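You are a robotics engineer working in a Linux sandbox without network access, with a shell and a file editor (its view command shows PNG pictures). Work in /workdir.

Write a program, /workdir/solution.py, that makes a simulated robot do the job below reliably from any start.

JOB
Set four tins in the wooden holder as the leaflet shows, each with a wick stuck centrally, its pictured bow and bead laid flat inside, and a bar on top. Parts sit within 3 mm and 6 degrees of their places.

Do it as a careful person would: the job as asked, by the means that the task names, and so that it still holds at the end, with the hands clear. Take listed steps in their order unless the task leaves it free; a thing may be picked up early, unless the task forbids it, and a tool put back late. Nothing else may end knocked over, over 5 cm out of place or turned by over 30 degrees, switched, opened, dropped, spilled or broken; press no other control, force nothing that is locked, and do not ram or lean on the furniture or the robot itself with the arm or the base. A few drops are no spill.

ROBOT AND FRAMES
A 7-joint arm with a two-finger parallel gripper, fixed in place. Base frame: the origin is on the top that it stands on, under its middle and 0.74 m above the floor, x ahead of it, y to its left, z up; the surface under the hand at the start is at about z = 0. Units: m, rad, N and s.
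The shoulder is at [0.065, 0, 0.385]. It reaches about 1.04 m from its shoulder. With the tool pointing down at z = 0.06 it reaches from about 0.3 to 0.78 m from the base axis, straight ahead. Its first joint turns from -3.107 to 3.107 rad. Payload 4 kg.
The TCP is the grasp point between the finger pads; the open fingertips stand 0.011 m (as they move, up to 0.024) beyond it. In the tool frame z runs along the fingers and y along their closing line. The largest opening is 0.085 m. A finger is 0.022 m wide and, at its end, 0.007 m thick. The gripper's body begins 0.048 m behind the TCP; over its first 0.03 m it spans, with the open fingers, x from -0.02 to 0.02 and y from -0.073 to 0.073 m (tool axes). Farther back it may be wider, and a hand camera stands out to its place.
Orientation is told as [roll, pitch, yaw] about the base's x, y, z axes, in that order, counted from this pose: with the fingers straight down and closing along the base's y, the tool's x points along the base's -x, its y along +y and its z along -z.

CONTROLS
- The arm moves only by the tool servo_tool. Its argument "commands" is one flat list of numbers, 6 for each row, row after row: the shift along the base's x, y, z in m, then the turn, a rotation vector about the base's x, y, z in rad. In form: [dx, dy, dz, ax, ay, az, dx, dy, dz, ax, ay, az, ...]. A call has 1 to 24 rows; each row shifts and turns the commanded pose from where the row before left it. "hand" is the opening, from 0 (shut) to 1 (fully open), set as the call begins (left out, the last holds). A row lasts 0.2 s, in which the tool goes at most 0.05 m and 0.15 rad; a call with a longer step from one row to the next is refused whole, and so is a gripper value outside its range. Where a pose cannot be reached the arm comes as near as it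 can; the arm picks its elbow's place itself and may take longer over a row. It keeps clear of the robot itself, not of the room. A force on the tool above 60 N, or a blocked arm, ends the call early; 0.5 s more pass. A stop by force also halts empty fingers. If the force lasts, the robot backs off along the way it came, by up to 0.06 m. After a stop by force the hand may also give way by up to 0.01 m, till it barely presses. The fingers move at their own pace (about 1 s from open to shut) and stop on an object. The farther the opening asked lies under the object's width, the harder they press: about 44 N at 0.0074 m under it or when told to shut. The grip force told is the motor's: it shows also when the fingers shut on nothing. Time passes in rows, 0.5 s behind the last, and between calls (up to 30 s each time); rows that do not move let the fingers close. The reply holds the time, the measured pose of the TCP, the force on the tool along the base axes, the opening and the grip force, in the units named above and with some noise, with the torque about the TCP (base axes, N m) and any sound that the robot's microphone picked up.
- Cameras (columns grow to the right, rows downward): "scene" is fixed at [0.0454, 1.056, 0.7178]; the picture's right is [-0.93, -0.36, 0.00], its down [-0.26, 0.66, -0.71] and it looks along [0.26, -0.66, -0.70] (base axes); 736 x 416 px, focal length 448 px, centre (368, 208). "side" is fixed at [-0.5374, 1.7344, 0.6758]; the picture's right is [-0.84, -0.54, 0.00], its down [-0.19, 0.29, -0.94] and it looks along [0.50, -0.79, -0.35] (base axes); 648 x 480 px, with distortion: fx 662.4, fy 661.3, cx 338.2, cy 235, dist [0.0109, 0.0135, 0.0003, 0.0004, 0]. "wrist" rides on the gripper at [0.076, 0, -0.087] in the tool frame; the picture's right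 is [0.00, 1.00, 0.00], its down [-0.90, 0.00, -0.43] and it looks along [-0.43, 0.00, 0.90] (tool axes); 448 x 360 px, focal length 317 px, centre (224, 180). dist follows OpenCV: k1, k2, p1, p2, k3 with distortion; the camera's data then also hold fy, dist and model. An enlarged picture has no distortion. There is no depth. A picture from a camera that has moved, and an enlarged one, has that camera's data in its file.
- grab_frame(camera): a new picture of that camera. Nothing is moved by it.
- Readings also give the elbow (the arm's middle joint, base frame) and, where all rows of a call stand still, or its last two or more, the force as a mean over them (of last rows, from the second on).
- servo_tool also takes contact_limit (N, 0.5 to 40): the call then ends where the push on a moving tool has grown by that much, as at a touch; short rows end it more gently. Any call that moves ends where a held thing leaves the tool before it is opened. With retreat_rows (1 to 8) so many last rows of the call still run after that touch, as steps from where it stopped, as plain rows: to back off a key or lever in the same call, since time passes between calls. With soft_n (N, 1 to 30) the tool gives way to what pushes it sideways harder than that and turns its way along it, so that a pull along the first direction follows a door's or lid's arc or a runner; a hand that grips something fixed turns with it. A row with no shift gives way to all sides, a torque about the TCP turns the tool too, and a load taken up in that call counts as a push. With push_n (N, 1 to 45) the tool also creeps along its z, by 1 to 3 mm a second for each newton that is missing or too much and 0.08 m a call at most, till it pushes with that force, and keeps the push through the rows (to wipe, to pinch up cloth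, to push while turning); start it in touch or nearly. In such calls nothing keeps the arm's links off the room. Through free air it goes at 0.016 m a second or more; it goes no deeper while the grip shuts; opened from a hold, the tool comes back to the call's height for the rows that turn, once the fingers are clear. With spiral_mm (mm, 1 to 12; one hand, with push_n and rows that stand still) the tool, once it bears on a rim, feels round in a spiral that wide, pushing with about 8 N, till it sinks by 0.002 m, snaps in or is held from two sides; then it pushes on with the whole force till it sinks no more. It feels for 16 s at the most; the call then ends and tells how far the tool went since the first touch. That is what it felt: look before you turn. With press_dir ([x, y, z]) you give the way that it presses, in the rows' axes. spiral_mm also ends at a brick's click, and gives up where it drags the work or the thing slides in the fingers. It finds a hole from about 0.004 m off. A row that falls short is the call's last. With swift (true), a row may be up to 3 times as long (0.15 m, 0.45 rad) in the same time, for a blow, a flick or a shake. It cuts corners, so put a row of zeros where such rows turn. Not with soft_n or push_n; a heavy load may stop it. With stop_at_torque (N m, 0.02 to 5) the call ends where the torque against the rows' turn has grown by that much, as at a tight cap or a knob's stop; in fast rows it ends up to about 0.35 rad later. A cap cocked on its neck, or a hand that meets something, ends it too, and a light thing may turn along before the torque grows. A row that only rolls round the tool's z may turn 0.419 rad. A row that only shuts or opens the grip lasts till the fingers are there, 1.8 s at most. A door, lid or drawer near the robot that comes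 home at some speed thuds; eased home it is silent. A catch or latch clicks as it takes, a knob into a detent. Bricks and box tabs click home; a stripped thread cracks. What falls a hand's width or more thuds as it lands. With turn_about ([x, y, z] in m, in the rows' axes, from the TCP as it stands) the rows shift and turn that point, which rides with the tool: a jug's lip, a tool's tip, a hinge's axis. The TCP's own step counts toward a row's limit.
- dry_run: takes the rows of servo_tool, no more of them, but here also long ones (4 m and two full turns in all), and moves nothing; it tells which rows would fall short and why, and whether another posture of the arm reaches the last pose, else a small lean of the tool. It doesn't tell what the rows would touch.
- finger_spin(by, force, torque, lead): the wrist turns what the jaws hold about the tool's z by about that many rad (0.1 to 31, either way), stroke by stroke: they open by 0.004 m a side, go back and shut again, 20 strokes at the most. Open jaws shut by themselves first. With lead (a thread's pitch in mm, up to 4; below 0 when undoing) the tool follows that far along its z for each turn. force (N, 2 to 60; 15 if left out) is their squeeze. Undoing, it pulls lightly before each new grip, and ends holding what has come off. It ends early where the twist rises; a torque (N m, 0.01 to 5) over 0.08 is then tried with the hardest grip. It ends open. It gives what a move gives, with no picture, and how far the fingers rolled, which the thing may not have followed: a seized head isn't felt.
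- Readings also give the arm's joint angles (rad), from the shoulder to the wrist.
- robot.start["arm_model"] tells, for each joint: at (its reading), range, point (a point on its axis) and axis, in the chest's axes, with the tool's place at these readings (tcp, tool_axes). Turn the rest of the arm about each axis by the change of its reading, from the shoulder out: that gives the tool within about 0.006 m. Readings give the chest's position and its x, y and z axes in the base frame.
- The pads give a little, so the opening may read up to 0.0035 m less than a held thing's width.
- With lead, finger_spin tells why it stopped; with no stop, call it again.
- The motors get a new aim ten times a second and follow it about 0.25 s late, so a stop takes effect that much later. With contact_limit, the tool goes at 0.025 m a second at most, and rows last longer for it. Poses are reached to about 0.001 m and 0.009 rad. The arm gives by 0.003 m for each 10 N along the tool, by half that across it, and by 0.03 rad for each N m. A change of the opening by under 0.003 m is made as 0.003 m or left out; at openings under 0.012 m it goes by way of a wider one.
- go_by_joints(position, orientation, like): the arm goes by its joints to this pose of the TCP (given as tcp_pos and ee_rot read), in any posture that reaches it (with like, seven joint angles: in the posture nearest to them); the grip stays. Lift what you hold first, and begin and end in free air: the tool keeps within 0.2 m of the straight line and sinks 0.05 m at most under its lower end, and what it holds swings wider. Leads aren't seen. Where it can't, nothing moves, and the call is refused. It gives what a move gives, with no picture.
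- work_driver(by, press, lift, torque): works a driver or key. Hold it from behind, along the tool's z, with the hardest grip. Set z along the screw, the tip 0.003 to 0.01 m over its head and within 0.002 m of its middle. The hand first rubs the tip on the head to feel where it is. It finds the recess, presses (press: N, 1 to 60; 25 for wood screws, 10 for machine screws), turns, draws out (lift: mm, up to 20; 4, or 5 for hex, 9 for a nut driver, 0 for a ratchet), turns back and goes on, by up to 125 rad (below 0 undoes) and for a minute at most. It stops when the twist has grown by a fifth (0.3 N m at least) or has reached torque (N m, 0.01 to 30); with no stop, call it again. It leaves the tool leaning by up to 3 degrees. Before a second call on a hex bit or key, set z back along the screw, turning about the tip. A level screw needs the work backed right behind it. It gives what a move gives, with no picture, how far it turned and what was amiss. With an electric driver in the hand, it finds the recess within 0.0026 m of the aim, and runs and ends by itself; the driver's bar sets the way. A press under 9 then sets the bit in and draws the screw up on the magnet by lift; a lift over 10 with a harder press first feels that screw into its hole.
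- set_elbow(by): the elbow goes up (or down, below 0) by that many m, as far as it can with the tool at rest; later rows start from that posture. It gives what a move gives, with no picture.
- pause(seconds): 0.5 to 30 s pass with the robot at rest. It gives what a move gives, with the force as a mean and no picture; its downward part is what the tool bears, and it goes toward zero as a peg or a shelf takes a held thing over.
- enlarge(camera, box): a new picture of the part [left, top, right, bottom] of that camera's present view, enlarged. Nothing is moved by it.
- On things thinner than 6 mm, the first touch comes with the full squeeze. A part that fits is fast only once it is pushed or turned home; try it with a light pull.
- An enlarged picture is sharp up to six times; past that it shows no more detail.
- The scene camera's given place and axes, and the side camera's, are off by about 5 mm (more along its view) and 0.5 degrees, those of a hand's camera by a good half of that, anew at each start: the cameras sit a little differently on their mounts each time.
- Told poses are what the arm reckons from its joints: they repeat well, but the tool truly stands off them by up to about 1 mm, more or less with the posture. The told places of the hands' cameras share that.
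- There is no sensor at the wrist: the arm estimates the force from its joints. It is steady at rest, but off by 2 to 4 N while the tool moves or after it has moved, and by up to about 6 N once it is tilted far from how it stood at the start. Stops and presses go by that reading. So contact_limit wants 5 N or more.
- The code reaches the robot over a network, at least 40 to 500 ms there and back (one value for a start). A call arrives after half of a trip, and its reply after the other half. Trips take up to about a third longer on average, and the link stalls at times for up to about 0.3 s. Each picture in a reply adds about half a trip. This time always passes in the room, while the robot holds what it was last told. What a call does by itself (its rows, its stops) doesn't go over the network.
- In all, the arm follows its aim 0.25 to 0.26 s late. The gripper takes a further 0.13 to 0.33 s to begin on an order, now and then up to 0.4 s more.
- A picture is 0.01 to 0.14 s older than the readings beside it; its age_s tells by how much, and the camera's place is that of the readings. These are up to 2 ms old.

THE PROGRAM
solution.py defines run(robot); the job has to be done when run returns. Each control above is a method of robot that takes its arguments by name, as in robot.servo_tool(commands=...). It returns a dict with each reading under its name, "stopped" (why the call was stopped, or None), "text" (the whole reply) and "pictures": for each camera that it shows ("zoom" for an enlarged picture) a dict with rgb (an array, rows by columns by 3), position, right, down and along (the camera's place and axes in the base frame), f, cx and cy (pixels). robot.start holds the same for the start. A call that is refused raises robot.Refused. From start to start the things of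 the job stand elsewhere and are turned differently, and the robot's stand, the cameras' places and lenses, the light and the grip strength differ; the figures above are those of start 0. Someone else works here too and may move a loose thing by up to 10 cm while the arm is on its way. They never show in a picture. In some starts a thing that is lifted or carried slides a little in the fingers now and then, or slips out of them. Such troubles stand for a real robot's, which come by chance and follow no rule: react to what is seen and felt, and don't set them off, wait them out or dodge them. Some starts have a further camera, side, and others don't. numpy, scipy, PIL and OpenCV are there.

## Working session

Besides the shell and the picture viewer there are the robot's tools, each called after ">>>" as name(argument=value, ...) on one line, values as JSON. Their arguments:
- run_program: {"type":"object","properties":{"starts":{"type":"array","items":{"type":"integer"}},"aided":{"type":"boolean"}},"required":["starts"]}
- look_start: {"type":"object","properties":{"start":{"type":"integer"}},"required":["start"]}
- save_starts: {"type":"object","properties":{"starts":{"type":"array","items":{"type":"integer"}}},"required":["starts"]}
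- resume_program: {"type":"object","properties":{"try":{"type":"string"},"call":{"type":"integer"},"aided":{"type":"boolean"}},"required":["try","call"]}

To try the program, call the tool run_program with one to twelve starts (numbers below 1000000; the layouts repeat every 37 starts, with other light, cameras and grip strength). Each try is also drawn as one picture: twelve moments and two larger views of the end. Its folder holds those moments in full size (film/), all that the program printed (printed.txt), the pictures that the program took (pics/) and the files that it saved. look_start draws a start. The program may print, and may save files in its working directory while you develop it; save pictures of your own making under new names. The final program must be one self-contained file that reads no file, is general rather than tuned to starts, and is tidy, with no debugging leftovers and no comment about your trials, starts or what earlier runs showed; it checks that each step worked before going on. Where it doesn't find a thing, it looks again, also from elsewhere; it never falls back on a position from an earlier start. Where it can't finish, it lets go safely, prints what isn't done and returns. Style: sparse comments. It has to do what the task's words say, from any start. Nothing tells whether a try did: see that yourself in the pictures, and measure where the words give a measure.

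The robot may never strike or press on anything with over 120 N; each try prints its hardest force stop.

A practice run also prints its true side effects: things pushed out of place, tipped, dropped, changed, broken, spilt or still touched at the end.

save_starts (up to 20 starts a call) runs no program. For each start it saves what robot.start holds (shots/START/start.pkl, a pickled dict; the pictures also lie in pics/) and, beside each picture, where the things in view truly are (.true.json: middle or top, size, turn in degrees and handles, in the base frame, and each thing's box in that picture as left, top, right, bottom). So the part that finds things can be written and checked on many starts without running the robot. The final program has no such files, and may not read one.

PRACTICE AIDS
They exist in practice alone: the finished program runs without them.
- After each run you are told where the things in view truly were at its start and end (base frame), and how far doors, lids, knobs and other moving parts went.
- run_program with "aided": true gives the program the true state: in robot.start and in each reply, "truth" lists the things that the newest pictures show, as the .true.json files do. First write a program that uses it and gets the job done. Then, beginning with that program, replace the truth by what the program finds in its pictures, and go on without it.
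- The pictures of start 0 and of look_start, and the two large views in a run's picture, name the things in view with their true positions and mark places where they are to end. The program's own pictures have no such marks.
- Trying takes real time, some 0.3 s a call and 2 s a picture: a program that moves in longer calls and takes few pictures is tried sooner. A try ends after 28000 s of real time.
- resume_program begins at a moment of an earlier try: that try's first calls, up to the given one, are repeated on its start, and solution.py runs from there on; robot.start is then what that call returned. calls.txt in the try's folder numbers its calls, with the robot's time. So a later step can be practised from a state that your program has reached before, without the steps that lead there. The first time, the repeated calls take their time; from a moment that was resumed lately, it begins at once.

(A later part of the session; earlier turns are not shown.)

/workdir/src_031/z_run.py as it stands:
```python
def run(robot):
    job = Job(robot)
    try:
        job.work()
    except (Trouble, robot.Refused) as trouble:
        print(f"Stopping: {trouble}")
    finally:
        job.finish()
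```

```bash
cd /workdir && sed -n 276,580p src/g_job.py
```

```text
                others = world.of(part.kind)
                known, disproved = (sum(apart(part.middle, other.middle) < 0.009 for other in group) for group in (others, self.ghosts))
                if part.score > GOOD_FIT[part.kind] and len(others) < most and not known and disproved < 2:
                    world.parts.append(part)

        keep(fitted(spot_tins(views, area, palette)))
        keep(fitted(spot_bars(views, area, palette, world.holder)))
        if len(world.of("wick")) < 4:
            keep([world.grounded(wick) for wick in fitted(spot_standing_wicks(views, area, palette)) if wick.score > 0.55])
        if len(world.of("wick")) < 4:
            keep([fit_lying_wick(showing(views, wick.middle)[:4], wick)
                  for wick in spot_lying_wicks(views, area, palette) if not world.cluttered(wick.middle)])
        low = spot_trinkets(views, Grid(*area, 0.0008), 0.009, palette)
        high = spot_trinkets(views, Grid(world.holder, 0.12, 0.0008), HOLDER_TOP + 0.006, palette)
        keep(fitted([p for p in low if world.floor(p.foot) < HOLDER_TOP] + [p for p in high if world.floor(p.foot) > TRAY_FLOOR]), most=12)
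        missing = [kind for kind in ("bar", "wick") if len(world.of(kind)) < 4]
        near = self.holder_views() if missing else []
        if "bar" in missing:
            fits = [(fit_loose_bar(near, rod), rod.score) for rod in spot_rods(near, "bar", world)]
            keep([replace(bar, score=bar.score * score) for bar, score in fits])
        if "wick" in missing:
            keep([fit_lying_wick(near, rod) for rod in spot_rods(near, "wick", world)])

    def holder_views(self):
        """Sharp pictures of the holder from four sides, with the wicks and bars that are in their places masked."""
        views, ways = [], []
        for _ in range(4):
            ways.append(self.go_look(self.holder.origin + 0.02 * UP, (-20, 20, -12, 12, 0), ways, 0.3))
            views.append(self.sharp_picture())
        for view, part in itertools.product(views, self.world.of("bar", placed=True)):
            view.hide(hull_points(part))
        for view, part in itertools.product(views, self.world.of("wick", placed=True)):
            view.hide(np.vstack([part.foot + ring(0.002, z, 8) for z in (0.0, WICK_H)]))
        return views

    # ---- moving

    def check(self, stopped):
        if stopped:
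            raise Trouble(f"the arm was stopped: {stopped}")

    def load(self):
        if self.held is None:
            return []
        local = self.grip.pose.into(np.vstack([body_points(self.held), self.held.foot]))
        return [(local.min(0), local.max(0))]

    def fly(self, goal):
        """Goes to a pose no higher than the things on the way demand."""
        arm, load, clearance = self.arm, self.load(), self.world.obstacles([self.held], berth=0.008)
        for height in np.arange(min(arm.pose.p[2], goal.p[2], 0.33), 0.34, 0.012):
            up, over = arm.pose.above(height), goal.above(height)
            if all(clearance(pose, arm.gap, load) > 0.007 and lowest(pose, finger_boxes(arm.gap) + load) > 0.012
                   for steps in (1, 3) for pose in sweep(up, arm.twist, over, steps)):
                break
        self.check(arm.follow(line(arm.pose, up) + [up] + sweep(up, arm.twist, over) + [over] + line(over, goal)))
        arm.raise_elbow()

    def travel(self, goal):
        arm, bearing = self.arm, heading(self.world.holder.origin - SHOULDER)
        for _ in range(3):
            if arm.wound():
                self.fly(Pose(at_height(SHOULDER + 0.37 * unit(bearing), 0.2), tool_axes(bearing + np.clip(arm.twist, -2.5, 2.5))))
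                self.check(arm.unwind())
            self.fly(goal)
            if arm.at(goal, 0.06, 0.3) and not arm.at(goal, 0.002, 0.015):
                self.check(arm.follow(line(arm.pose, goal)))
            if arm.at(goal, 0.005, 0.05) and not arm.wound():
                break
        if not arm.at(goal, 0.005, 0.05):
            raise Trouble("the arm did not reach its pose")

    def approach(self, goal, way, last=0.008):
        """Goes along `way` to `last` before a pose and lines up with it there."""
        before = goal.moved(-last * way)
        self.check(self.arm.follow(line(self.arm.pose, before, 0.015)))
        self.check(self.arm.settle(before))

    def close_in(self, goal, way=None):
        """Goes down beside a pose and then sideways into it, to be exact along that way or the holder's x."""
        arm, way = self.arm, -unit(self.holder.yaw) if way is None else way
        for _ in range(5):
            self.check(arm.shift(at_height(goal.p - 0.0016 * way - arm.pose.p, 0.0)))
            self.approach(goal.moved(-0.0016 * way), -UP, 0.0)
            self.check(arm.shift(at_height(goal.p - arm.pose.p, 0.0)))
            if abs((goal.p - arm.pose.p) @ way) < 0.0003 and apart(goal.p, arm.pose.p) < 0.0007:
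                break

    def feel(self, by):
        """Goes on gently; tells whether that ended at a touch. A true touch stops the hand twice, or holds it back."""
        arm, way = self.arm, by / np.linalg.norm(by)
        goal, touch = arm.pose.p + by, None
        while arm.shift(by, 0.003, contact_limit=5):
            if self.held and not self.holding():
                raise Trouble(f"the {self.held.kind} slipped out")
            left = (goal - arm.pose.p) @ way
            if left < 0.0015 or (touch is not None and touch - left < 0.001):
                return True
            by, touch = left * way, left
        left = (goal - arm.pose.p) @ way
        if left > 0.0016:
            self.check(arm.shift(-left * way))
        return left > 0.0016

    def holding(self):
        return abs(self.arm.gap - self.grip.width) < (0.0012 if self.grip.width < 0.01 else 0.0022)

    # ---- taking

    def aim(self, kind, k):
        """Where a part is to go in pocket k: halfway between what the pocket and what the tin ask for."""
        if kind == "tin":
            return self.world.pocket(k)
        tin = self.done["tin"][k]
        frame, floor = Frame(tin.foot - self.play[k] / 2, self.world.holder.yaw), tin.foot[2] + TIN_FLOOR
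        if kind == "wick":
            return frame.out([frame.into(tin.foot)[0] + WICK_OUT, 0], floor)
        x, y = frame.into(self.done["wick"][k].foot)
        if kind == "bar":
            return frame.out([max(0.7 * x, -0.0015), y], tin.foot[2] + BAR_SEAT)
        if kind == "bead":
            return frame.out([min(x - BEAD_CLEAR, -0.012), frame.into(tin.foot)[1]], floor)
        return frame.out([min(x + BOW_CLEAR, BOW_OUTMOST), y / 2], floor)

    def places(self, part, grip, k):
        """How the part may end in pocket k, as (foot, yaw)."""
        yaws = {"tin": all_round(), "bow": [0.0], "bar": [np.pi / 2, -np.pi / 2],
                "wick": part.yaw - heading(grip.pose.axes[:, 0]) + np.array([np.pi / 2, -np.pi / 2]),
                "bead": [part.yaw - heading(grip.pose.p - part.foot)]}[part.kind]
        return [(self.aim(part.kind, k), self.world.holder.yaw + yaw) for yaw in yaws]

    def best_pose(self, part, grip, places, skip=()):
        """The easiest of the poses that bring the part to one of the places, with its cost and place."""
        clearance, best = self.world.obstacles([part, *skip]), (np.inf, None, None)
        poses = [(carried(grip.pose, part, *place), place) for place in places]
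        for pose, place in sorted(poses, key=lambda option: strain(option[0])):
            if strain(pose) < best[0] and within_reach(pose) and within_reach(pose.moved(0.06 * UP)):
                rises = (0.012, 0.03) if part.kind != "tin" and self.world.on_holder(place[0]) else (0, 0.025)
                cost = strain(pose) + risk(min(clearance(pose.moved(rise * UP), grip.wide) for rise in rises))
                best = min(best, (cost, pose, place), key=lambda option: option[0])
        return best

    def sight(self, k):
        """Looks at the tin of pocket k from where the hand is; what is in the tin goes with it."""
        tin = self.done["tin"][k]
        before = tin.foot
        self.update(tin, self.look_at(tin))
        for part in self.contents(k)[1:]:
            part.foot = part.foot + tin.foot - before
        return tin

    def contents(self, k):
        return [parts[k] for parts in self.done.values() if parts[k]]

    def plan(self, parts, k):
        """The part and grip that promise the safest way to pocket k; with k None, to anywhere."""
        def misgiving(pose):
            return sum(np.linalg.norm(pose.p - failed.p) < 0.008 and np.linalg.norm(pose.axes - failed.axes) < 0.6
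                       for failed in self.failed_grips)

        options = [(grip.cost + strain(grip.pose) + (0 if grip.direct else 2) + misgiving(grip.pose), part, grip)
                   for part in parts for grip in GRIPS[part.kind](part, self.world)
                   if within_reach(grip.pose) and within_reach(grip.hover)]
        clearances, rated = {part: self.world.obstacles([part]) for part in parts}, []
        for cost, part, grip in sorted(options, key=lambda option: option[0]):
            if len(rated) >= 4 and cost > sorted(option[0] for option in rated)[3]:
                break
            lifted = 0.004 * (part.lying and not grip.rights)
            cost += risk(min(clearances[part](grip.pose.backed(back), grip.wide) for back in (lifted, 0.02, 0.04, 0.065)))
            if grip.direct and k is not None:
                placing = self.best_pose(part, grip, self.places(part, grip, k), self.contents(k))[0]
                grip.direct = placing < 4
                cost += placing if grip.direct else 2
            rated.append((cost, part, grip))
        for cost, part, grip in sorted(rated, key=lambda option: option[0])[:12]:
            if cost < 14 and self.arm.can_follow(sweep(self.arm.pose, self.arm.twist, grip.hover)[::2] + [grip.hover, grip.pose]):
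                return part, grip
        raise NoGrip(f"there is no way to take a {parts[0].kind}")

    def update(self, part, seen):
        if seen.score < GOOD_FIT[part.kind]:
            self.ghosts.append(replace(part))
            raise Trouble(f"a {part.kind} is not where it was")
        part.foot, part.yaw, part.axis, part.score, part.flat = seen.foot, seen.yaw, seen.axis, seen.score, seen.flat

    def take(self, parts, k):
        arm = self.arm
        part, grip = self.plan(parts, k)
        if part.lying:
            self.update(part, fit_lying_wick(self.look_round(part.middle, 0.06), part))
            part, grip = self.plan([part], k)
        for _ in range(3):
            arm.open_to(grip.wide)
            self.travel(grip.hover)
            if not part.flat and part.kind != "bead":
                break
            planned = replace(part)
            self.update(part, self.look_at(part))
            grip.pose = carried(grip.pose, planned, at_height(part.foot, planned.foot[2]), part.yaw)
            if apart(part.foot, planned.foot) < 0.003 and abs(wrap(part.yaw - planned.yaw)) < 0.12:
                break
            part, grip = self.plan([part], k)
        else:
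            raise Trouble(f"a {part.kind} does not hold still")
        way = grip.pose.axes[:, 2]
        self.failed_grips.append(grip.pose)
        self.approach(grip.pose, way, {"tin": 0.02, "wick": 0.012 if part.lying else 0.026}.get(part.kind, 0.014))
        touched = self.feel(grip.pose.p - arm.pose.p)
        if part.lying and grip.pose.into(part.middle)[2] > 0 and not touched and lowest(grip.pose, finger_boxes(0.0023)) < self.world.floor(part.middle) + 0.001:
            touched = self.feel(-0.002 * UP)
        if touched and arm.pose.p[2] - grip.pose.p[2] > 0.003:
            arm.shift(-0.05 * way)
            raise Trouble(f"something is in the way of a {part.kind}")
        self.check(arm.shift(0.0005 * UP) if touched else arm.settle(grip.pose))
        arm.open_to(grip.squeeze)
        arm.rest(2)
        self.held, self.grip = part, grip
        if abs(arm.gap - grip.width) < grip.doubt:
            grip.width = arm.gap
        if not self.holding():
            self.let_go()
            raise Trouble(f"the grip on a {part.kind} failed")
        grip.pose = arm.pose
        self.lift(part)
        self.failed_grips.pop()

    def lift(self, part):
        arm, world = self.arm, self.world
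        if part.kind == "wick" and not part.lying and world.tin_at(part.foot):
            # Its glue holds the tin's weight, but gives way to a shove.
            for by in (0.0005 * UP, -0.0045 * unit(self.holder.yaw), 0.0035 * unit(self.holder.yaw)):
                self.check(arm.shift(by, 0.002))
        elif part.kind == "wick" and not part.lying and part.foot[2] == POCKET_FLOOR:
            # Near the pocket's wall the tab would catch under it.
            inward = min((world.pocket(k) - part.foot for k in range(4)), key=np.linalg.norm)
            self.check(arm.shift(normal(inward) * max(0.0, np.linalg.norm(inward) - 0.012), 0.003))
        self.check(arm.shift(0.012 * UP, 0.006))
        self.check(arm.shift(0.03 * (UP if world.on_holder(part.middle) else -arm.pose.axes[:, 2]), 0.015))
        if not self.holding():
            raise Trouble(f"the {part.kind} slipped out")

    def in_hand(self):
        """Where the held part would be if it had stayed as it was taken."""
        part, spin = self.held, self.arm.pose.axes @ self.grip.pose.axes.T
        return replace(part, foot=self.arm.pose.out(self.grip.pose.into(part.foot)), axis=spin @ part.axis,
                       yaw=heading(spin @ unit(part.yaw)))

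    def line_up(self, foot, yaw=None):
        """Looks at the held part; gives the pose that brings it to its place."""
        expected = self.in_hand()
        seen = self.look_at(expected)
        if not self.holding():
            raise Trouble(f"the {seen.kind} slipped out")
        slack = 0.002 if seen.kind in ("bow", "bead") else 0.004
        if seen.score < 0.8 * GOOD_FIT[seen.kind] or apart(seen.foot, expected.foot) > slack:
            raise Slid(f"the {seen.kind} has slid in the fingers")
        return carried(self.arm.pose, replace(seen, foot=at_height(seen.foot, expected.foot[2])), foot,
                       seen.yaw if yaw is None else yaw)

    def release(self, by):
        """Opens the fingers by so much, and by more if they stay on the part."""
        arm, before = self.arm, self.arm.gap
        self.held = None
        for extra in (0.0, 0.0015, 0.003):
            arm.open_to(before + by + extra)
            arm.rest(1)
            if arm.gap > min(before + 0.002, FULL_GAP - 0.001):
                break

    def let_go(self, by=None):
        """Opens the fingers, unless they are empty, and draws them back."""
        if self.arm.gap > self.grip.squeeze + 0.0004:
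            self.release(by or max(self.grip.wide - self.grip.width, 0.004))
        self.held = None
        self.check(self.arm.shift(-0.065 * self.arm.pose.axes[:, 2], 0.012))

    # ---- putting down

    def free_spots(self, part):
        """Bare places on the bench with room all round, the handiest first."""
        world = self.world
        spots = world.holder.out(lattice((-0.3, -0.3), (0.3, 0.3), 0.02))
        taken = np.vstack([world.fixtures, world.furniture] + [body_points(p) for p in world.parts if p is not part])
        room = cKDTree(taken[:, :2]).query(spots[:, :2])[0] - (0.01 if part.kind == "bead" else 0.03)
        out = np.linalg.norm((spots - SHOULDER)[:, :2], axis=1)
        costs = (4 * ramp(room, 0.07 if part.lying else 0.045, 0.01) + 10 * np.maximum(abs(out - 0.47) - 0.1, 0)
                 + 2 * np.linalg.norm(spots - part.foot, axis=1) + np.linalg.norm(spots - world.holder.origin, axis=1))
        return [spots[k] for k in np.argsort(costs) if room[k] > 0.012 and not world.cluttered(spots[k])
                and world.floor(spots[k]) == 0]

    def park(self):
        """Sets the held part down on the bench, where it can be taken in a better grip."""
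        arm, part, grip = self.arm, self.held, self.grip
        goal, height = part, 0.0
        if grip.rights:
            spin, pivot = righting(part), part.foot if part.lying else part.middle
            grip = replace(grip, pose=Pose(pivot + spin @ (grip.pose.p - pivot), spin @ grip.pose.axes))
            goal = replace(part, axis=UP.copy())
            if not part.lying:
                under = min(lowest(grip.pose, finger_boxes(grip.width)), lowest(grip.pose, body_boxes(grip.wide)) - 0.004)
                height = max(0.001, part.foot[2] - under)
        elif part.lying:
            height = max(TAB_R, part.foot[2] - lowest(grip.pose, finger_boxes(grip.width)))
        best = (np.inf, None, None)
        for rank, spot in enumerate(self.free_spots(part)[:40:3]):
```

```bash
cd /workdir && sed -n 580,872p src/g_job.py
```

```text
        for rank, spot in enumerate(self.free_spots(part)[:40:3]):
            places = [(at_height(spot - goal.lying * WICK_H / 2 * unit(a), height + 0.0007), a) for a in all_round(12)]
            if goal.lying or (part.kind in ("bow", "bar") and not grip.rights):
                places = [place for place in places if self.handy(replace(goal, foot=place[0], yaw=place[1]))]
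            cost, pose, place = self.best_pose(goal, grip, places, [part])
            best = min(best, (cost + 0.05 * rank, pose, place), key=lambda option: option[0])
            if best[0] < 0.3 + 0.05 * rank:
                break
        if best[0] > 4:
            raise Trouble(f"there is no room to set a {part.kind} down")
        _, pose, (foot, yaw) = best
        self.travel(pose.moved(0.025 * UP))
        self.approach(pose, -UP, 0.01)
        self.feel(pose.p - (0.003 if part.kind == "bead" else 0) * UP - arm.pose.p)
        part.flat = part.flat and part.kind != "bead"
        if goal.lying:
            part.foot, part.yaw, part.axis = at_height(foot, TAB_R), yaw, np.cos(0.12) * unit(yaw) - np.sin(0.12) * UP
        else:
            tumble = 0.022 * (part.kind == "bow" and grip.rights)
            part.foot, part.yaw, part.axis = at_height(foot + tumble * unit(yaw), 0.0), yaw, UP.copy()
        self.let_go()

    def handy(self, part):
        """Whether a part that lay so could be taken in the grip that it needs next."""
        if part.lying:
            part = replace(part, foot=at_height(part.foot, TAB_R), axis=np.cos(0.12) * unit(part.yaw) - np.sin(0.12) * UP)
        clearance = self.world.obstacles([self.held])
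        return any((grip.direct or grip.rights) and within_reach(grip.pose) and within_reach(grip.hover)
                   and strain(grip.pose) < (0.3 if part.flat else 0.9)
                   and min(clearance(p, grip.wide) for p in (grip.pose, grip.hover)) > 0.004
                   for grip in GRIPS[part.kind](part, self.world))

    def carry_over(self, k, rise):
        """Brings the held part above its place in pocket k; gives that place."""
        _, pose, place = self.best_pose(self.held, self.grip, self.places(self.held, self.grip, k), self.contents(k))
        if pose is None:
            raise Slid(f"the {self.held.kind} cannot reach its place in this grip")
        self.travel(pose.moved(rise * UP))
        return place

    def touch_down(self, k):
        """Sets the held wick on the tin's floor until it is seen to stand in its place there."""
        arm = self.arm
        self.sight(k)
        goal = self.line_up(self.aim("wick", k))
        for attempt in range(5):
            self.close_in(goal.moved(0.003 * UP))
            if not self.feel(-0.009 * UP) or abs(arm.pose.p[2] - goal.p[2]) > 0.005:
                raise Slid("the wick does not meet the tin's floor where it should")
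            self.sight(k)
            aim = self.aim("wick", k)
            seen = self.look_at(replace(self.in_hand(), foot=at_height(self.in_hand().foot, aim[2])))
            if seen.score < 0.36:
                raise Slid("the wick has slid in the fingers")
            if inside(Frame(aim, self.world.holder.yaw).into(seen.foot), np.array([0.0003, 0.0006]) * (1 + attempt / 4)):
                break
            goal = arm.pose.moved(at_height(aim - seen.foot, 0.0))
            if attempt < 4:
                self.check(arm.shift(0.002 * UP))
        return at_height(seen.foot, aim[2])

    def put_tin(self, k):
        foot, _ = self.carry_over(k, 0.02)
        self.seat(self.line_up(foot))
        return foot, 0.0

    def seat(self, goal):
        """Lowers the held tin into its pocket and lets go."""
        self.approach(goal, -UP, 0.011)
        self.feel(goal.p - 0.002 * UP - self.arm.pose.p)
        if self.arm.pose.p[2] > goal.p[2] + 0.003:
            raise Slid("the tin does not go into its pocket")
        self.let_go(0.01)

    def put_wick(self, k):
        self.carry_over(k, 0.035)
        for depth in (0.005, 0.008, 0.008):
            try:
                foot = self.touch_down(k)
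            except Trouble:
                foot = at_height(self.in_hand().foot, self.aim("wick", k)[2])
                if not self.holding() or not self.lifts_tin(k):
                    raise
                break
            if self.sticks(k, depth):
                break
        else:
            raise Slid("the wick does not stick")
        self.let_go(0.012)
        self.jolted.discard(k)
        return foot, 0.0

    def sticks(self, k, depth):
        """Presses the held wick on the tin's floor, and tries whether it holds."""
        self.check(self.arm.shift(-depth * UP, 0.001))
        self.arm.rest(12)
        self.check(self.arm.shift((depth - 0.0015) * UP, 0.002))
        return self.lifts_tin(k)

    def lifts_tin(self, k):
        """Lifts the held wick a little; if the tin comes up with it, sets that down again."""
        arm, tin, low = self.arm, self.done["tin"][k], self.arm.pose
        self.check(arm.shift(0.011 * UP, 0.002))
        view, merits = [self.close_up(tin.middle, 0.042)], []
        for by in (arm.pose.p - low.p, 0.0):
            seen = fit_rim(view, replace(tin, foot=tin.foot + by), (0.002, 0.001))
            merits.append(seen.score - apart(seen.foot, tin.foot + by) / 0.005)
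        if merits[0] > merits[1]:
            self.check(arm.shift(low.p + 0.0012 * UP - arm.pose.p, 0.002))
        return merits[0] > merits[1]

    def put_bow(self, k):
        """The fingers straddle the wick and drop the bow from as low as they fit into the tin."""
        arm = self.arm
        _, yaw = self.carry_over(k, 0.064)
        tin = self.sight(k)
        foot = Frame(tin.foot, yaw).out([BOW_DROP, 0], tin.foot[2] + TIN_FLOOR)
        goal = self.line_up(foot + 0.0095 * UP, yaw)
        self.approach(goal, -UP, 0.056)
        self.approach(goal, -UP, 0.018)
        if self.feel(goal.p - arm.pose.p) and arm.pose.p[2] > goal.p[2] + 0.004:
            raise Slid("the bow does not go into the tin")
        bow = self.held
        for by in (0.003, 0.0045):
            self.release(by)
            arm.open_to(0.016)
            if arm.gap < 0.02:
                break
        self.check(arm.shift(0.065 * UP, 0.012))
        if arm.gap > 0.02:
            self.held = bow
            raise Slid("the bow has stayed in the fingers")
        return foot, yaw

    def put_bead(self, k):
        """The fingers stay just above the bow. With the tin's wall close behind them, they open by the least they can."""
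        arm = self.arm
        self.carry_over(k, 0.064)
        self.sight(k)
        foot = self.aim("bead", k)
        goal = self.line_up(foot + 0.001 * UP)
        self.close_in(goal.above(foot[2] + BOW_H + 0.0012 + tip_reach(arm.gap)))
        if not self.holding():
            raise Trouble("the bead slipped out")
        self.release(0.004)
        self.check(arm.shift(0.0055 * UP + 0.0005 * unit(self.world.holder.yaw), 0.002))
        arm.open_to(arm.gap - 0.0036)  # lest they wedge in the tin and lift it
        self.check(arm.shift(0.065 * UP, 0.008))
        return foot, 0.0

    def put_bar(self, k):
        """The least push on the tin would set its bead rolling, so the bar is let go just above the rim."""
        arm, wick = self.arm, self.done["wick"][k]
        _, yaw = self.carry_over(k, 0.042)
        self.sight(k)
        foot = self.aim("bar", k)
        goal = self.line_up(foot + 0.0022 * UP, yaw)
        self.close_in(goal.moved((wick.foot[2] + WICK_H + 0.001 - foot[2]) * UP))
        if self.feel((goal.p[2] - arm.pose.p[2]) * UP) and arm.pose.p[2] > goal.p[2] + 0.003:
            self.check(arm.shift(0.035 * UP))
            raise Slid("the bar does not go over the wick")
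        if apart(goal.p, arm.pose.p) > 0.0005:
            self.check(arm.shift(0.7 * at_height(goal.p - arm.pose.p, 0.0)))
        self.let_go(0.004)
        return foot, yaw

    # ---- checking and correcting

    def twist_off(self, part):
        """How far a part is turned from its place."""
        yaw = part.yaw - self.world.holder.yaw
        return {"bow": wrap(yaw), "bar": wrap(2 * yaw - np.pi) / 2}.get(part.kind, 0.0)

    def misfit(self, part, k):
        """The share of what is allowed that a part is off its place, by the pocket or by the tin."""
        if not part.flat:
            return np.inf
        place = self.done["tin"][k].foot + PLACE[part.kind] * unit(self.world.holder.yaw)
        off = max(apart(part.foot, place), apart(part.foot, place - self.play[k]))
        return max(np.hypot(off, 0.0013 * (part.kind == "bow")) / 0.003, abs(self.twist_off(part)) / np.radians(6))

    def handiest(self, poses):
        return min(poses, key=lambda pose: strain(pose) + 0.05 * abs(pose.twist - self.arm.twist) + 9 * (not within_reach(pose)))

    def push(self, k):
        """Shoves a bow outward with the edges of the fingers, astride the wick and just above its tab."""
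        arm, bow, wick, way = self.arm, self.done["bow"][k], self.done["wick"][k], unit(self.holder.yaw)

        def behind(foot, axes):
            spot = wick.foot + ((foot - wick.foot) @ way - self.bow_back) * way + 0.003 * UP
            return pad_on(spot, axes, 0.007, PAD_HALF * np.sign(axes[:, 0] @ way))

        axes = self.handiest([behind(bow.foot, pitched(self.holder.yaw + flip, lean)) for flip, lean in ((0, -15), (np.pi, 15))]).axes
        arm.open_to(0.007)
        self.travel(behind(bow.foot, axes).moved(0.06 * UP))
        tin = self.sight(k)
        aim, start = self.aim("bow", k), behind(bow.foot - 0.0014 * way, axes)
        was, reached, goal = (bow.foot - tin.foot) @ way, -np.inf, behind(aim, axes).p
        self.approach(start, -UP, 0.012)
        self.feel(start.p - arm.pose.p)
        for _ in range(6 if arm.pose.p[2] < start.p[2] + 0.001 else 0):
            # The joints stick and jump, so each shove is aimed a little short.
            self.check(arm.shift(((goal - arm.pose.p) @ way - 0.0003) * way))
            reached = max(reached, (arm.pose.p - goal) @ way)
            self.check(arm.shift(-0.0016 * way))
            if reached > -0.0002:
                break
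        self.check(arm.shift(0.06 * UP, 0.012))
        expected = max(was, (aim - tin.foot) @ way + reached)
        bow.foot = bow.foot + (expected - was) * way
        self.inspect(k)
        if expected > was:
            lies = (bow.foot - tin.foot) @ way
            self.bow_back += np.clip((0.5 if lies > was + 0.0003 else 1.0) * (lies - expected), -0.0005, 0.0005)

    def drag(self, k):
        """Presses the fingertips on the bow, astride the wick, and draws it toward its place."""
        arm, bow, wick = self.arm, self.done["bow"][k], self.done["wick"][k]
        shift = at_height(self.aim("bow", k) - bow.foot, 0.0)
        way = shift / np.linalg.norm(shift)
        slips_off_tab = 0.0005 * (apart(bow.foot, wick.foot) < 0.0122 and shift @ way > 0.0012)
        shift, spin = way * min(0.004, shift @ way - slips_off_tab), np.clip(-self.twist_off(bow), -0.25, 0.25)
        along = heading(bow.foot + shift / 2 - wick.foot) - spin / 2
        spot = bow.foot + 0.0055 * unit(along) + (BOW_H - 0.0002) * UP
        start = self.handiest([pad_on(spot, tool_axes(along + flip), 0.0105, edge) for flip, edge in ((0, PAD_HALF), (np.pi, -PAD_HALF))])
        arm.open_to(0.0105)
        self.travel(start.moved(0.056 * UP))
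        self.approach(start.moved(-0.001 * way), -UP, 0.004)
        self.check(arm.shift(0.0007 * way))
        if self.feel(-0.008 * UP):
            goal = carried(arm.pose, bow, bow.foot + shift, bow.yaw + spin)
            self.check(arm.shift(-0.0009 * UP))
            halfway = Pose(at_height(goal.p - 0.5 * shift, arm.pose.p[2]), goal.axes)
            if abs(spin) > 0.02 or shift @ way > 0.002:
                self.check(arm.follow(line(arm.pose, halfway, 0.001)))
            self.check(arm.glide(goal, way))
            bow.foot, bow.yaw = bow.foot + shift, bow.yaw + spin
        self.check(arm.shift(0.06 * UP, 0.016))
        self.jolted.add(k)
        self.inspect(k)

    def press_again(self, k):
        """Takes a wick where it stands and makes sure that it sticks; if it does not, it counts as loose."""
        arm, wick, stuck = self.arm, self.done["wick"][k], False

        def on_stem(axes):
            return pad_on(wick.foot + 0.042 * UP, axes, 0.0023, back=0.01)

        axes = self.handiest([on_stem(tool_axes(self.holder.yaw + side)) for side in (0, np.pi)]).axes
        arm.open_to(0.018)
        self.travel(on_stem(axes).moved(0.04 * UP))
        self.sight(k)
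        self.close_in(on_stem(axes), axes[:, 1])
        try:
            arm.open_to(0.0)
            arm.rest(2)
            for depth in (0.006, 0.008):
                stuck = stuck or self.sticks(k, depth)
                if not stuck:
                    self.check(arm.shift(on_stem(axes).p - arm.pose.p, 0.002))
        finally:
            self.release(0.012)
            arm.shift(0.05 * UP, 0.012)
        self.jolted.discard(k)
        if not stuck:
            self.withdraw(k, "wick")
        self.inspect(k)

    def off_centre(self, k):
        """How far a tin stands from where it leaves its wick and its bow the most to spare."""
        way, wick, tin = unit(self.holder.yaw), self.done["wick"][k], self.done["tin"][k]
        return self.play[k] - np.clip(WICK_OUT - (wick.foot - tin.foot) @ way, -0.0003, 0.0003) * way

    def centre(self, k):
        """Shuts the fingers on a tin's rim, which pushes it back to the middle of its pocket."""
        arm, tin, off = self.arm, self.done["tin"][k], self.off_centre(k)
        spot, way = at_height(self.world.pocket(k), tin.foot[2] + TIN_H - 0.0005), normal(at_height(off, 0.0))
        start = self.handiest([pad_on(spot, tool_axes(heading(way) + side), 0.057, back=0.009) for side in (np.pi / 2, -np.pi / 2)])
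        arm.open_to(0.066)
        self.travel(start.moved(0.045 * UP))
        self.approach(start, -UP, 0.0)
        goal = self.look_at(tin).foot - off
        for retries in (2, 1, 0):
            arm.open_to(0.055)
            arm.rest(2)
            miss = np.clip((goal - self.look_at(tin).foot) @ way, -0.0015, 0.0015)
            self.release(0.008)
            if abs(miss) < 0.0003 or not retries:
                break
            self.close_in(arm.pose.moved(miss * way), way)
        self.check(arm.shift(0.05 * UP, 0.016))
        self.inspect(k)
```

```bash
cd /workdir && cat src/a_head.py src/b_hand.py src/z_run.py
```

```text
"""Sets four candle tins in their holder, each with a wick, a bow, a bead and a bar."""
import itertools
from collections import Counter
from dataclasses import dataclass, field, replace
from functools import cached_property, partial

import cv2
import numpy as np
from scipy import ndimage
from scipy.optimize import least_squares, minimize
from scipy.spatial import cKDTree
from scipy.spatial.transform import Rotation

UP = np.array([0.0, 0.0, 1.0])

# Sizes in metres. The holder's x runs from a label to its pocket, its y along the bars.
HOLDER_LOW, HOLDER_HIGH, HOLDER_TOP = np.array([-0.099, -0.0885]), np.array([0.0885, 0.0885]), 0.014
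POCKETS = np.array([[-0.046, 0.043], [0.046, 0.043], [0.046, -0.043], [-0.046, -0.043]])
POCKET_R, POCKET_FLOOR = 0.026, 0.006
LABELS, LABEL_HALF = POCKETS + [-0.041, 0.0], np.array([0.0076, 0.024])
DISCS, SYMBOLS = LABELS + [0.0, -0.0134], LABELS + [0.0, 0.0091]
TIN_R, TIN_FOOT_R, TIN_H, TIN_FLOOR, FLOOR_R = 0.029, 0.023, 0.026, 0.002, 0.0221
WICK_H, TAB_R, STEM_R = 0.054, 0.0075, 0.00115
BAR_HALF, BAR_H = np.array([0.038, 0.007]), 0.011
BEAD_R, BEAD_MID, BEAD_H, BORE_R = 0.0074, 0.007, 0.014, 0.0009
BOW_HALF, BOW_H = np.array([0.0065, 0.0115]), 0.008


class Trouble(Exception):
    """A step did not work out."""


def unit(angle):
    return np.array([np.cos(angle), np.sin(angle), 0.0])


def normal(v):
    return v / (np.linalg.norm(v, axis=-1, keepdims=True) + 1e-12)


def wrap(angle):
    return (angle + np.pi) % (2 * np.pi) - np.pi


def heading(v):
    return np.arctan2(v[1], v[0])


def turn(rotvec):
    return Rotation.from_rotvec(rotvec).as_matrix()


def at_height(p, z):
    return np.array([p[0], p[1], z])


def apart(a, b):
    return float(np.hypot(a[0] - b[0], a[1] - b[1]))


def all_round(count=24):
    return np.arange(count) * 2 * np.pi / count


def ring(radius, z, n=36):
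    a = all_round(n)
    return np.column_stack([radius * np.cos(a), radius * np.sin(a), np.full(n, z)])


def corners(low, high):
    return np.array(list(itertools.product(*zip(low, high))), float)


def lattice(low, high, step):
    axes = [np.linspace(a, b, int(np.ceil((b - a) / step)) + 1) for a, b in zip(low, high)]
    return np.stack(np.meshgrid(*axes), -1).reshape(-1, len(axes))


@dataclass
class Frame:
    """A place and a heading on the bench."""
    origin: np.ndarray
    yaw: float = 0.0

    def out(self, local, z=0.0):
        local = np.asarray(local, float)
        return (at_height(self.origin, z) + local[..., :1] * unit(self.yaw)
                + local[..., 1:2] * unit(self.yaw + np.pi / 2))

    def into(self, points):
        d = np.asarray(points)[..., :2] - self.origin[:2]
        return np.stack([d @ unit(self.yaw)[:2], d @ unit(self.yaw + np.pi / 2)[:2]], -1)


class Grid:
    """A square raster about the origin of a frame; columns follow its x and rows its y."""

    def __init__(self, frame, half, step):
        self.frame, self.step, self.mid = frame, step, int(round(half / step))
        axis = np.arange(-self.mid, self.mid + 1) * step
        self.local = np.stack(np.meshgrid(axis, axis), -1)
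        self.shape = self.local.shape[:2]

    def points(self, z):
        return self.frame.out(self.local, z)

    def place(self, col, row, z=0.0):
        return self.frame.out((np.array([col, row]) - self.mid) * self.step, z)

    def cell(self, points):
        return self.frame.into(points) / self.step + self.mid


# ---------------------------------------------------------------- the hand and the arm

CAMERA_AT, CAMERA_TILT = np.array([0.076, 0.0, -0.0857]), 0.445
CAMERA_AXES = np.array([[0, 1, 0], [-np.cos(CAMERA_TILT), 0, -np.sin(CAMERA_TILT)],
                        [-np.sin(CAMERA_TILT), 0, np.cos(CAMERA_TILT)]])
SHOULDER, WRIST_TO_TCP, WRIST_R = np.array([0.06, 0.0, 0.385]), 0.3095, 0.065
FULL_GAP, PAD_HALF = 0.085, 0.011


@dataclass
class Pose:
    """The TCP and the tool's axes (columns: camera side, closing line, fingers)."""
    p: np.ndarray
    axes: np.ndarray

    def out(self, local):
        return self.p + np.asarray(local) @ self.axes.T

    def into(self, points):
        return (np.asarray(points) - self.p) @ self.axes

    def moved(self, shift):
        return Pose(self.p + shift, self.axes)

    def above(self, z):
        return self.moved(max(0.0, z - self.p[2]) * UP)

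    def backed(self, distance):
        return self.moved(-distance * self.axes[:, 2])

    @property
    def wrist(self):
        return self.p - WRIST_TO_TCP * self.axes[:, 2] - SHOULDER

    @property
    def tilt(self):
        axis = np.cross(UP, -self.axes[:, 2])
        return axis / max(np.linalg.norm(axis), 1e-9) * np.arccos(np.clip(-self.axes[2, 2], -1, 1))

    @property
    def twist(self):
        """How far the camera is turned from pointing away from the robot."""
        return wrap(heading(turn(-self.tilt) @ self.axes[:, 0]) - heading(self.wrist))


def tool_axes(side, lean=0.0, toward=0.0):
    """The camera to the heading `side`, the top of the hand leaning to the heading `toward`."""
    upright = np.column_stack([unit(side), unit(side - np.pi / 2), -UP])
    return turn(lean * np.cross(UP, unit(toward))) @ upright


def tip_reach(gap):
    """How far the fingertips stand beyond the TCP."""
    return np.sqrt(0.0575 ** 2 - (gap / 2 - 0.0055) ** 2) - 0.033


def finger_boxes(gap):
    tip, y = tip_reach(gap), gap / 2
    one = [((-PAD_HALF, y, tip - 0.04), (PAD_HALF, y + 0.0075, tip)),
           ((-0.008, y, tip - 0.03), (0.008, y + 0.0135, tip - 0.008)),
           ((-0.0195, 0.9 * y, tip - 0.06), (0.0195, y + 0.03, tip - 0.032))]
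    other = [((low[0], -high[1], low[2]), (high[0], -low[1], high[2])) for low, high in one]
    return one + other


def body_boxes(gap):
    half = 0.058 + 0.18 * gap
    return [((-0.022, -half, -0.085), (0.022, half, -0.045)),
            ((-0.046, -0.046, -0.35), (0.046, 0.046, -0.07)),
            ((0.03, -0.025, -0.125), (0.105, 0.025, -0.068)),
            ((0.03, -0.047, -0.21), (0.085, 0.047, -0.15)),
            ((-0.065, -0.025, -0.135), (-0.03, 0.025, -0.078))]


def lowest(pose, boxes):
    return min(pose.out(corners(low, high))[:, 2].min() for low, high in boxes)


def camera_pose(target, distance, side, slant):
    """The pose from which the camera looks at a target; with slant 0 it looks straight down."""
    axes = tool_axes(side, CAMERA_TILT + slant, side + np.pi)
    return Pose(target - axes @ (distance * CAMERA_AXES[2] + CAMERA_AT), axes)


def arm_slopes(pose):
    """How far the upper arm and the forearm lean from upright, with the elbow up."""
    upper, fore, span = 0.4207, 0.3144, np.linalg.norm(pose.wrist)
    at_shoulder, at_wrist = (np.arccos(np.clip((a ** 2 + span ** 2 - b ** 2) / (2 * a * span), -1, 1))
                             for a, b in ((upper, fore), (fore, upper)))
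    return np.arccos(pose.wrist[2] / span) + np.array([-at_shoulder, at_wrist])


def wrist_bend(pose):
    """The fingers' direction along the forearm, below it and beside it."""
    slope, out = arm_slopes(pose)[1], unit(heading(pose.wrist))
    forearm, beside = np.sin(slope) * out + np.cos(slope) * UP, np.cross(UP, out)
    return np.array([forearm, np.cross(beside, forearm), beside]) @ pose.axes[:, 2]


def within_reach(pose):
    wrist = pose.wrist
    return (np.linalg.norm(wrist) < 0.725 and np.hypot(*wrist[:2]) > 0.252 and abs(pose.twist) < 2.75
            and wrist_bend(pose)[0] > np.cos(1.95))


def sweep(start, twist, goal, steps=1):
    """Poses from start to goal that go round the robot and spare the last joint its stop, so many to a row."""
    a, b = start.wrist, goal.wrist
    swing = wrap(heading(b) - heading(a))
    size = max(np.linalg.norm(goal.p - start.p) / 0.035, np.linalg.norm(b - a) / 0.04, abs(swing) / 0.1,
               np.hypot(goal.twist - twist + swing, np.linalg.norm(goal.tilt - start.tilt)) / 0.12)
    poses = []
    for s in np.linspace(0, 1, steps * (int(size) + 1) + 1)[1:]:
        bearing = heading(a) + s * swing
        axes = turn(start.tilt + s * (goal.tilt - start.tilt)) @ tool_axes(bearing + twist + s * (goal.twist - twist))
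        out = (1 - s) * np.hypot(*a[:2]) + s * np.hypot(*b[:2])
        p = SHOULDER + out * unit(bearing) + WRIST_TO_TCP * axes[:, 2]
        poses.append(Pose(at_height(p, start.p[2] + s * (goal.p[2] - start.p[2])), axes))
    return poses


def line(start, goal, step=0.03):
    spin = Rotation.from_matrix(goal.axes @ start.axes.T).as_rotvec()
    n = int(max(np.linalg.norm(goal.p - start.p) / step, np.linalg.norm(spin) / 0.12)) + 1
    return [Pose(start.p + (goal.p - start.p) * k / n, turn(spin * k / n) @ start.axes) for k in range(1, n + 1)]


def rows_of(start, poses):
    rows = []
    for a, b in zip([start] + poses, poses):
        for c in line(a, b, 0.048):
            rows.append([*(c.p - a.p), *Rotation.from_matrix(c.axes @ a.axes.T).as_rotvec()])
            a = c
    return rows


class Arm:
    def __init__(self, robot):
        self.robot, self.level = robot, 0.0
        self.note(robot.start)

    def note(self, reply):
        self.reply, self.gap = reply, reply["finger_gap"]
        axes = Rotation.from_euler("xyz", reply["ee_rot"]).as_matrix() @ np.diag([-1.0, 1.0, -1.0])
        self.pose = Pose(np.array(reply["tcp_pos"]) - self.level * UP, axes)
        self.force = np.array(reply["wrist_force"], float)
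        return reply["stopped"]

    @property
    def twist(self):
        q = self.reply["joint angles"]
        wound = q[6] + q[4] * np.cos(q[5])
        return wound + wrap(self.pose.twist - wound)

    def send(self, rows, **options):
        """Runs the rows, as far as the arm can follow them; tells why they were stopped, or None."""
        for batch in (np.array(rows[k:k + 24], float) for k in range(0, len(rows), 24)):
            goal = self.pose.p + batch[:, :3].sum(0)
            stopped = self.note(self.robot.servo_tool(commands=batch.ravel().tolist(), **options))
            if stopped or np.linalg.norm(goal - self.pose.p) > 0.02:
                return stopped
        return None

    def at(self, goal, distance, angle):
        return np.linalg.norm(self.pose.p - goal.p) < distance and np.linalg.norm(self.pose.axes - goal.axes) < 1.41 * angle

    def follow(self, poses, **options):
        return self.send(rows_of(self.pose, poses) + [[0.0] * 6], **options)

    def shift(self, by, step=0.02, **options):
        n = int(np.linalg.norm(by) / step) + 1
        return self.send([[*(np.asarray(by) / n), 0.0, 0.0, 0.0]] * n, **options)

    def rest(self, rows=2):
        return self.send([[0.0] * 6] * rows)

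    def open_to(self, gap):
        return self.send([[0.0] * 6], hand=float(np.clip(gap / FULL_GAP, 0, 1)))

    def settle(self, goal):
        """Works off what is left between the TCP and its goal."""
        for _ in range(3):
            miss = goal.p - self.pose.p
            if np.linalg.norm(miss) < 0.0007:
                break
            stopped = self.shift(0.5 * miss)
            if stopped:
                return stopped
        return None

    def glide(self, goal, way):
        """Creeps up to a goal along a level way: the joints stick and jump, least so when they go on slowly."""
        by = (goal.p - self.pose.p) @ way
        for _ in range(8):
            stopped = by > 0 and self.shift(by * way, 0.00012)
            if stopped or (goal.p - self.pose.p) @ way < 0.00033:
                return stopped
            by = 0.0002
        return None

    def wound(self, roll=1.3):
        """Whether the upper arm or the forearm has rolled over, so that joints come near their stops."""
        q = self.reply["joint angles"]
        return q[1] < 0 or abs(q[2]) > roll or abs(q[4]) > 1.9

    def unwind(self):
        """Rolls the arm back into its plain posture; the tool swings out a little and returns to its pose."""
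        (upper, fore), (along, below, _) = arm_slopes(self.pose), wrist_bend(self.pose)
        like = [heading(self.pose.wrist), upper, 0.0, fore - upper, 0.0, np.arctan2(below, along), wrap(self.twist)]
        try:
            return self.note(self.robot.go_by_joints(position=list(self.reply["tcp_pos"]), orientation=list(self.reply["ee_rot"]),
                                                     like=[float(x) for x in like]))
        except self.robot.Refused:
            return None

    def raise_elbow(self):
        aside = (np.array(self.reply["elbow"]) - SHOULDER) @ unit(heading(self.pose.wrist) + np.pi / 2)
        if abs(aside) > 0.1:
            try:
                self.note(self.robot.set_elbow(by=0.1))
            except self.robot.Refused:
                pass

    def can_follow(self, poses):
        keep = sorted(set(np.linspace(0, len(poses) - 1, 12).round().astype(int)))
        poses = [self.pose] + [poses[k] for k in keep]
        rows = [[*(b.p - a.p), *Rotation.from_matrix(b.axes @ a.axes.T).as_rotvec()] for a, b in zip(poses, poses[1:])]
        try:
            return "fall short" not in self.robot.dry_run(commands=[float(x) for row in rows for x in row])["text"]
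        except self.robot.Refused:
            return False


def run(robot):
    job = Job(robot)
    try:
        job.get_bearings()
        job.work()
    except (Trouble, robot.Refused) as trouble:
        print(f"Stopping: {trouble}")
    finally:
        job.finish()
```

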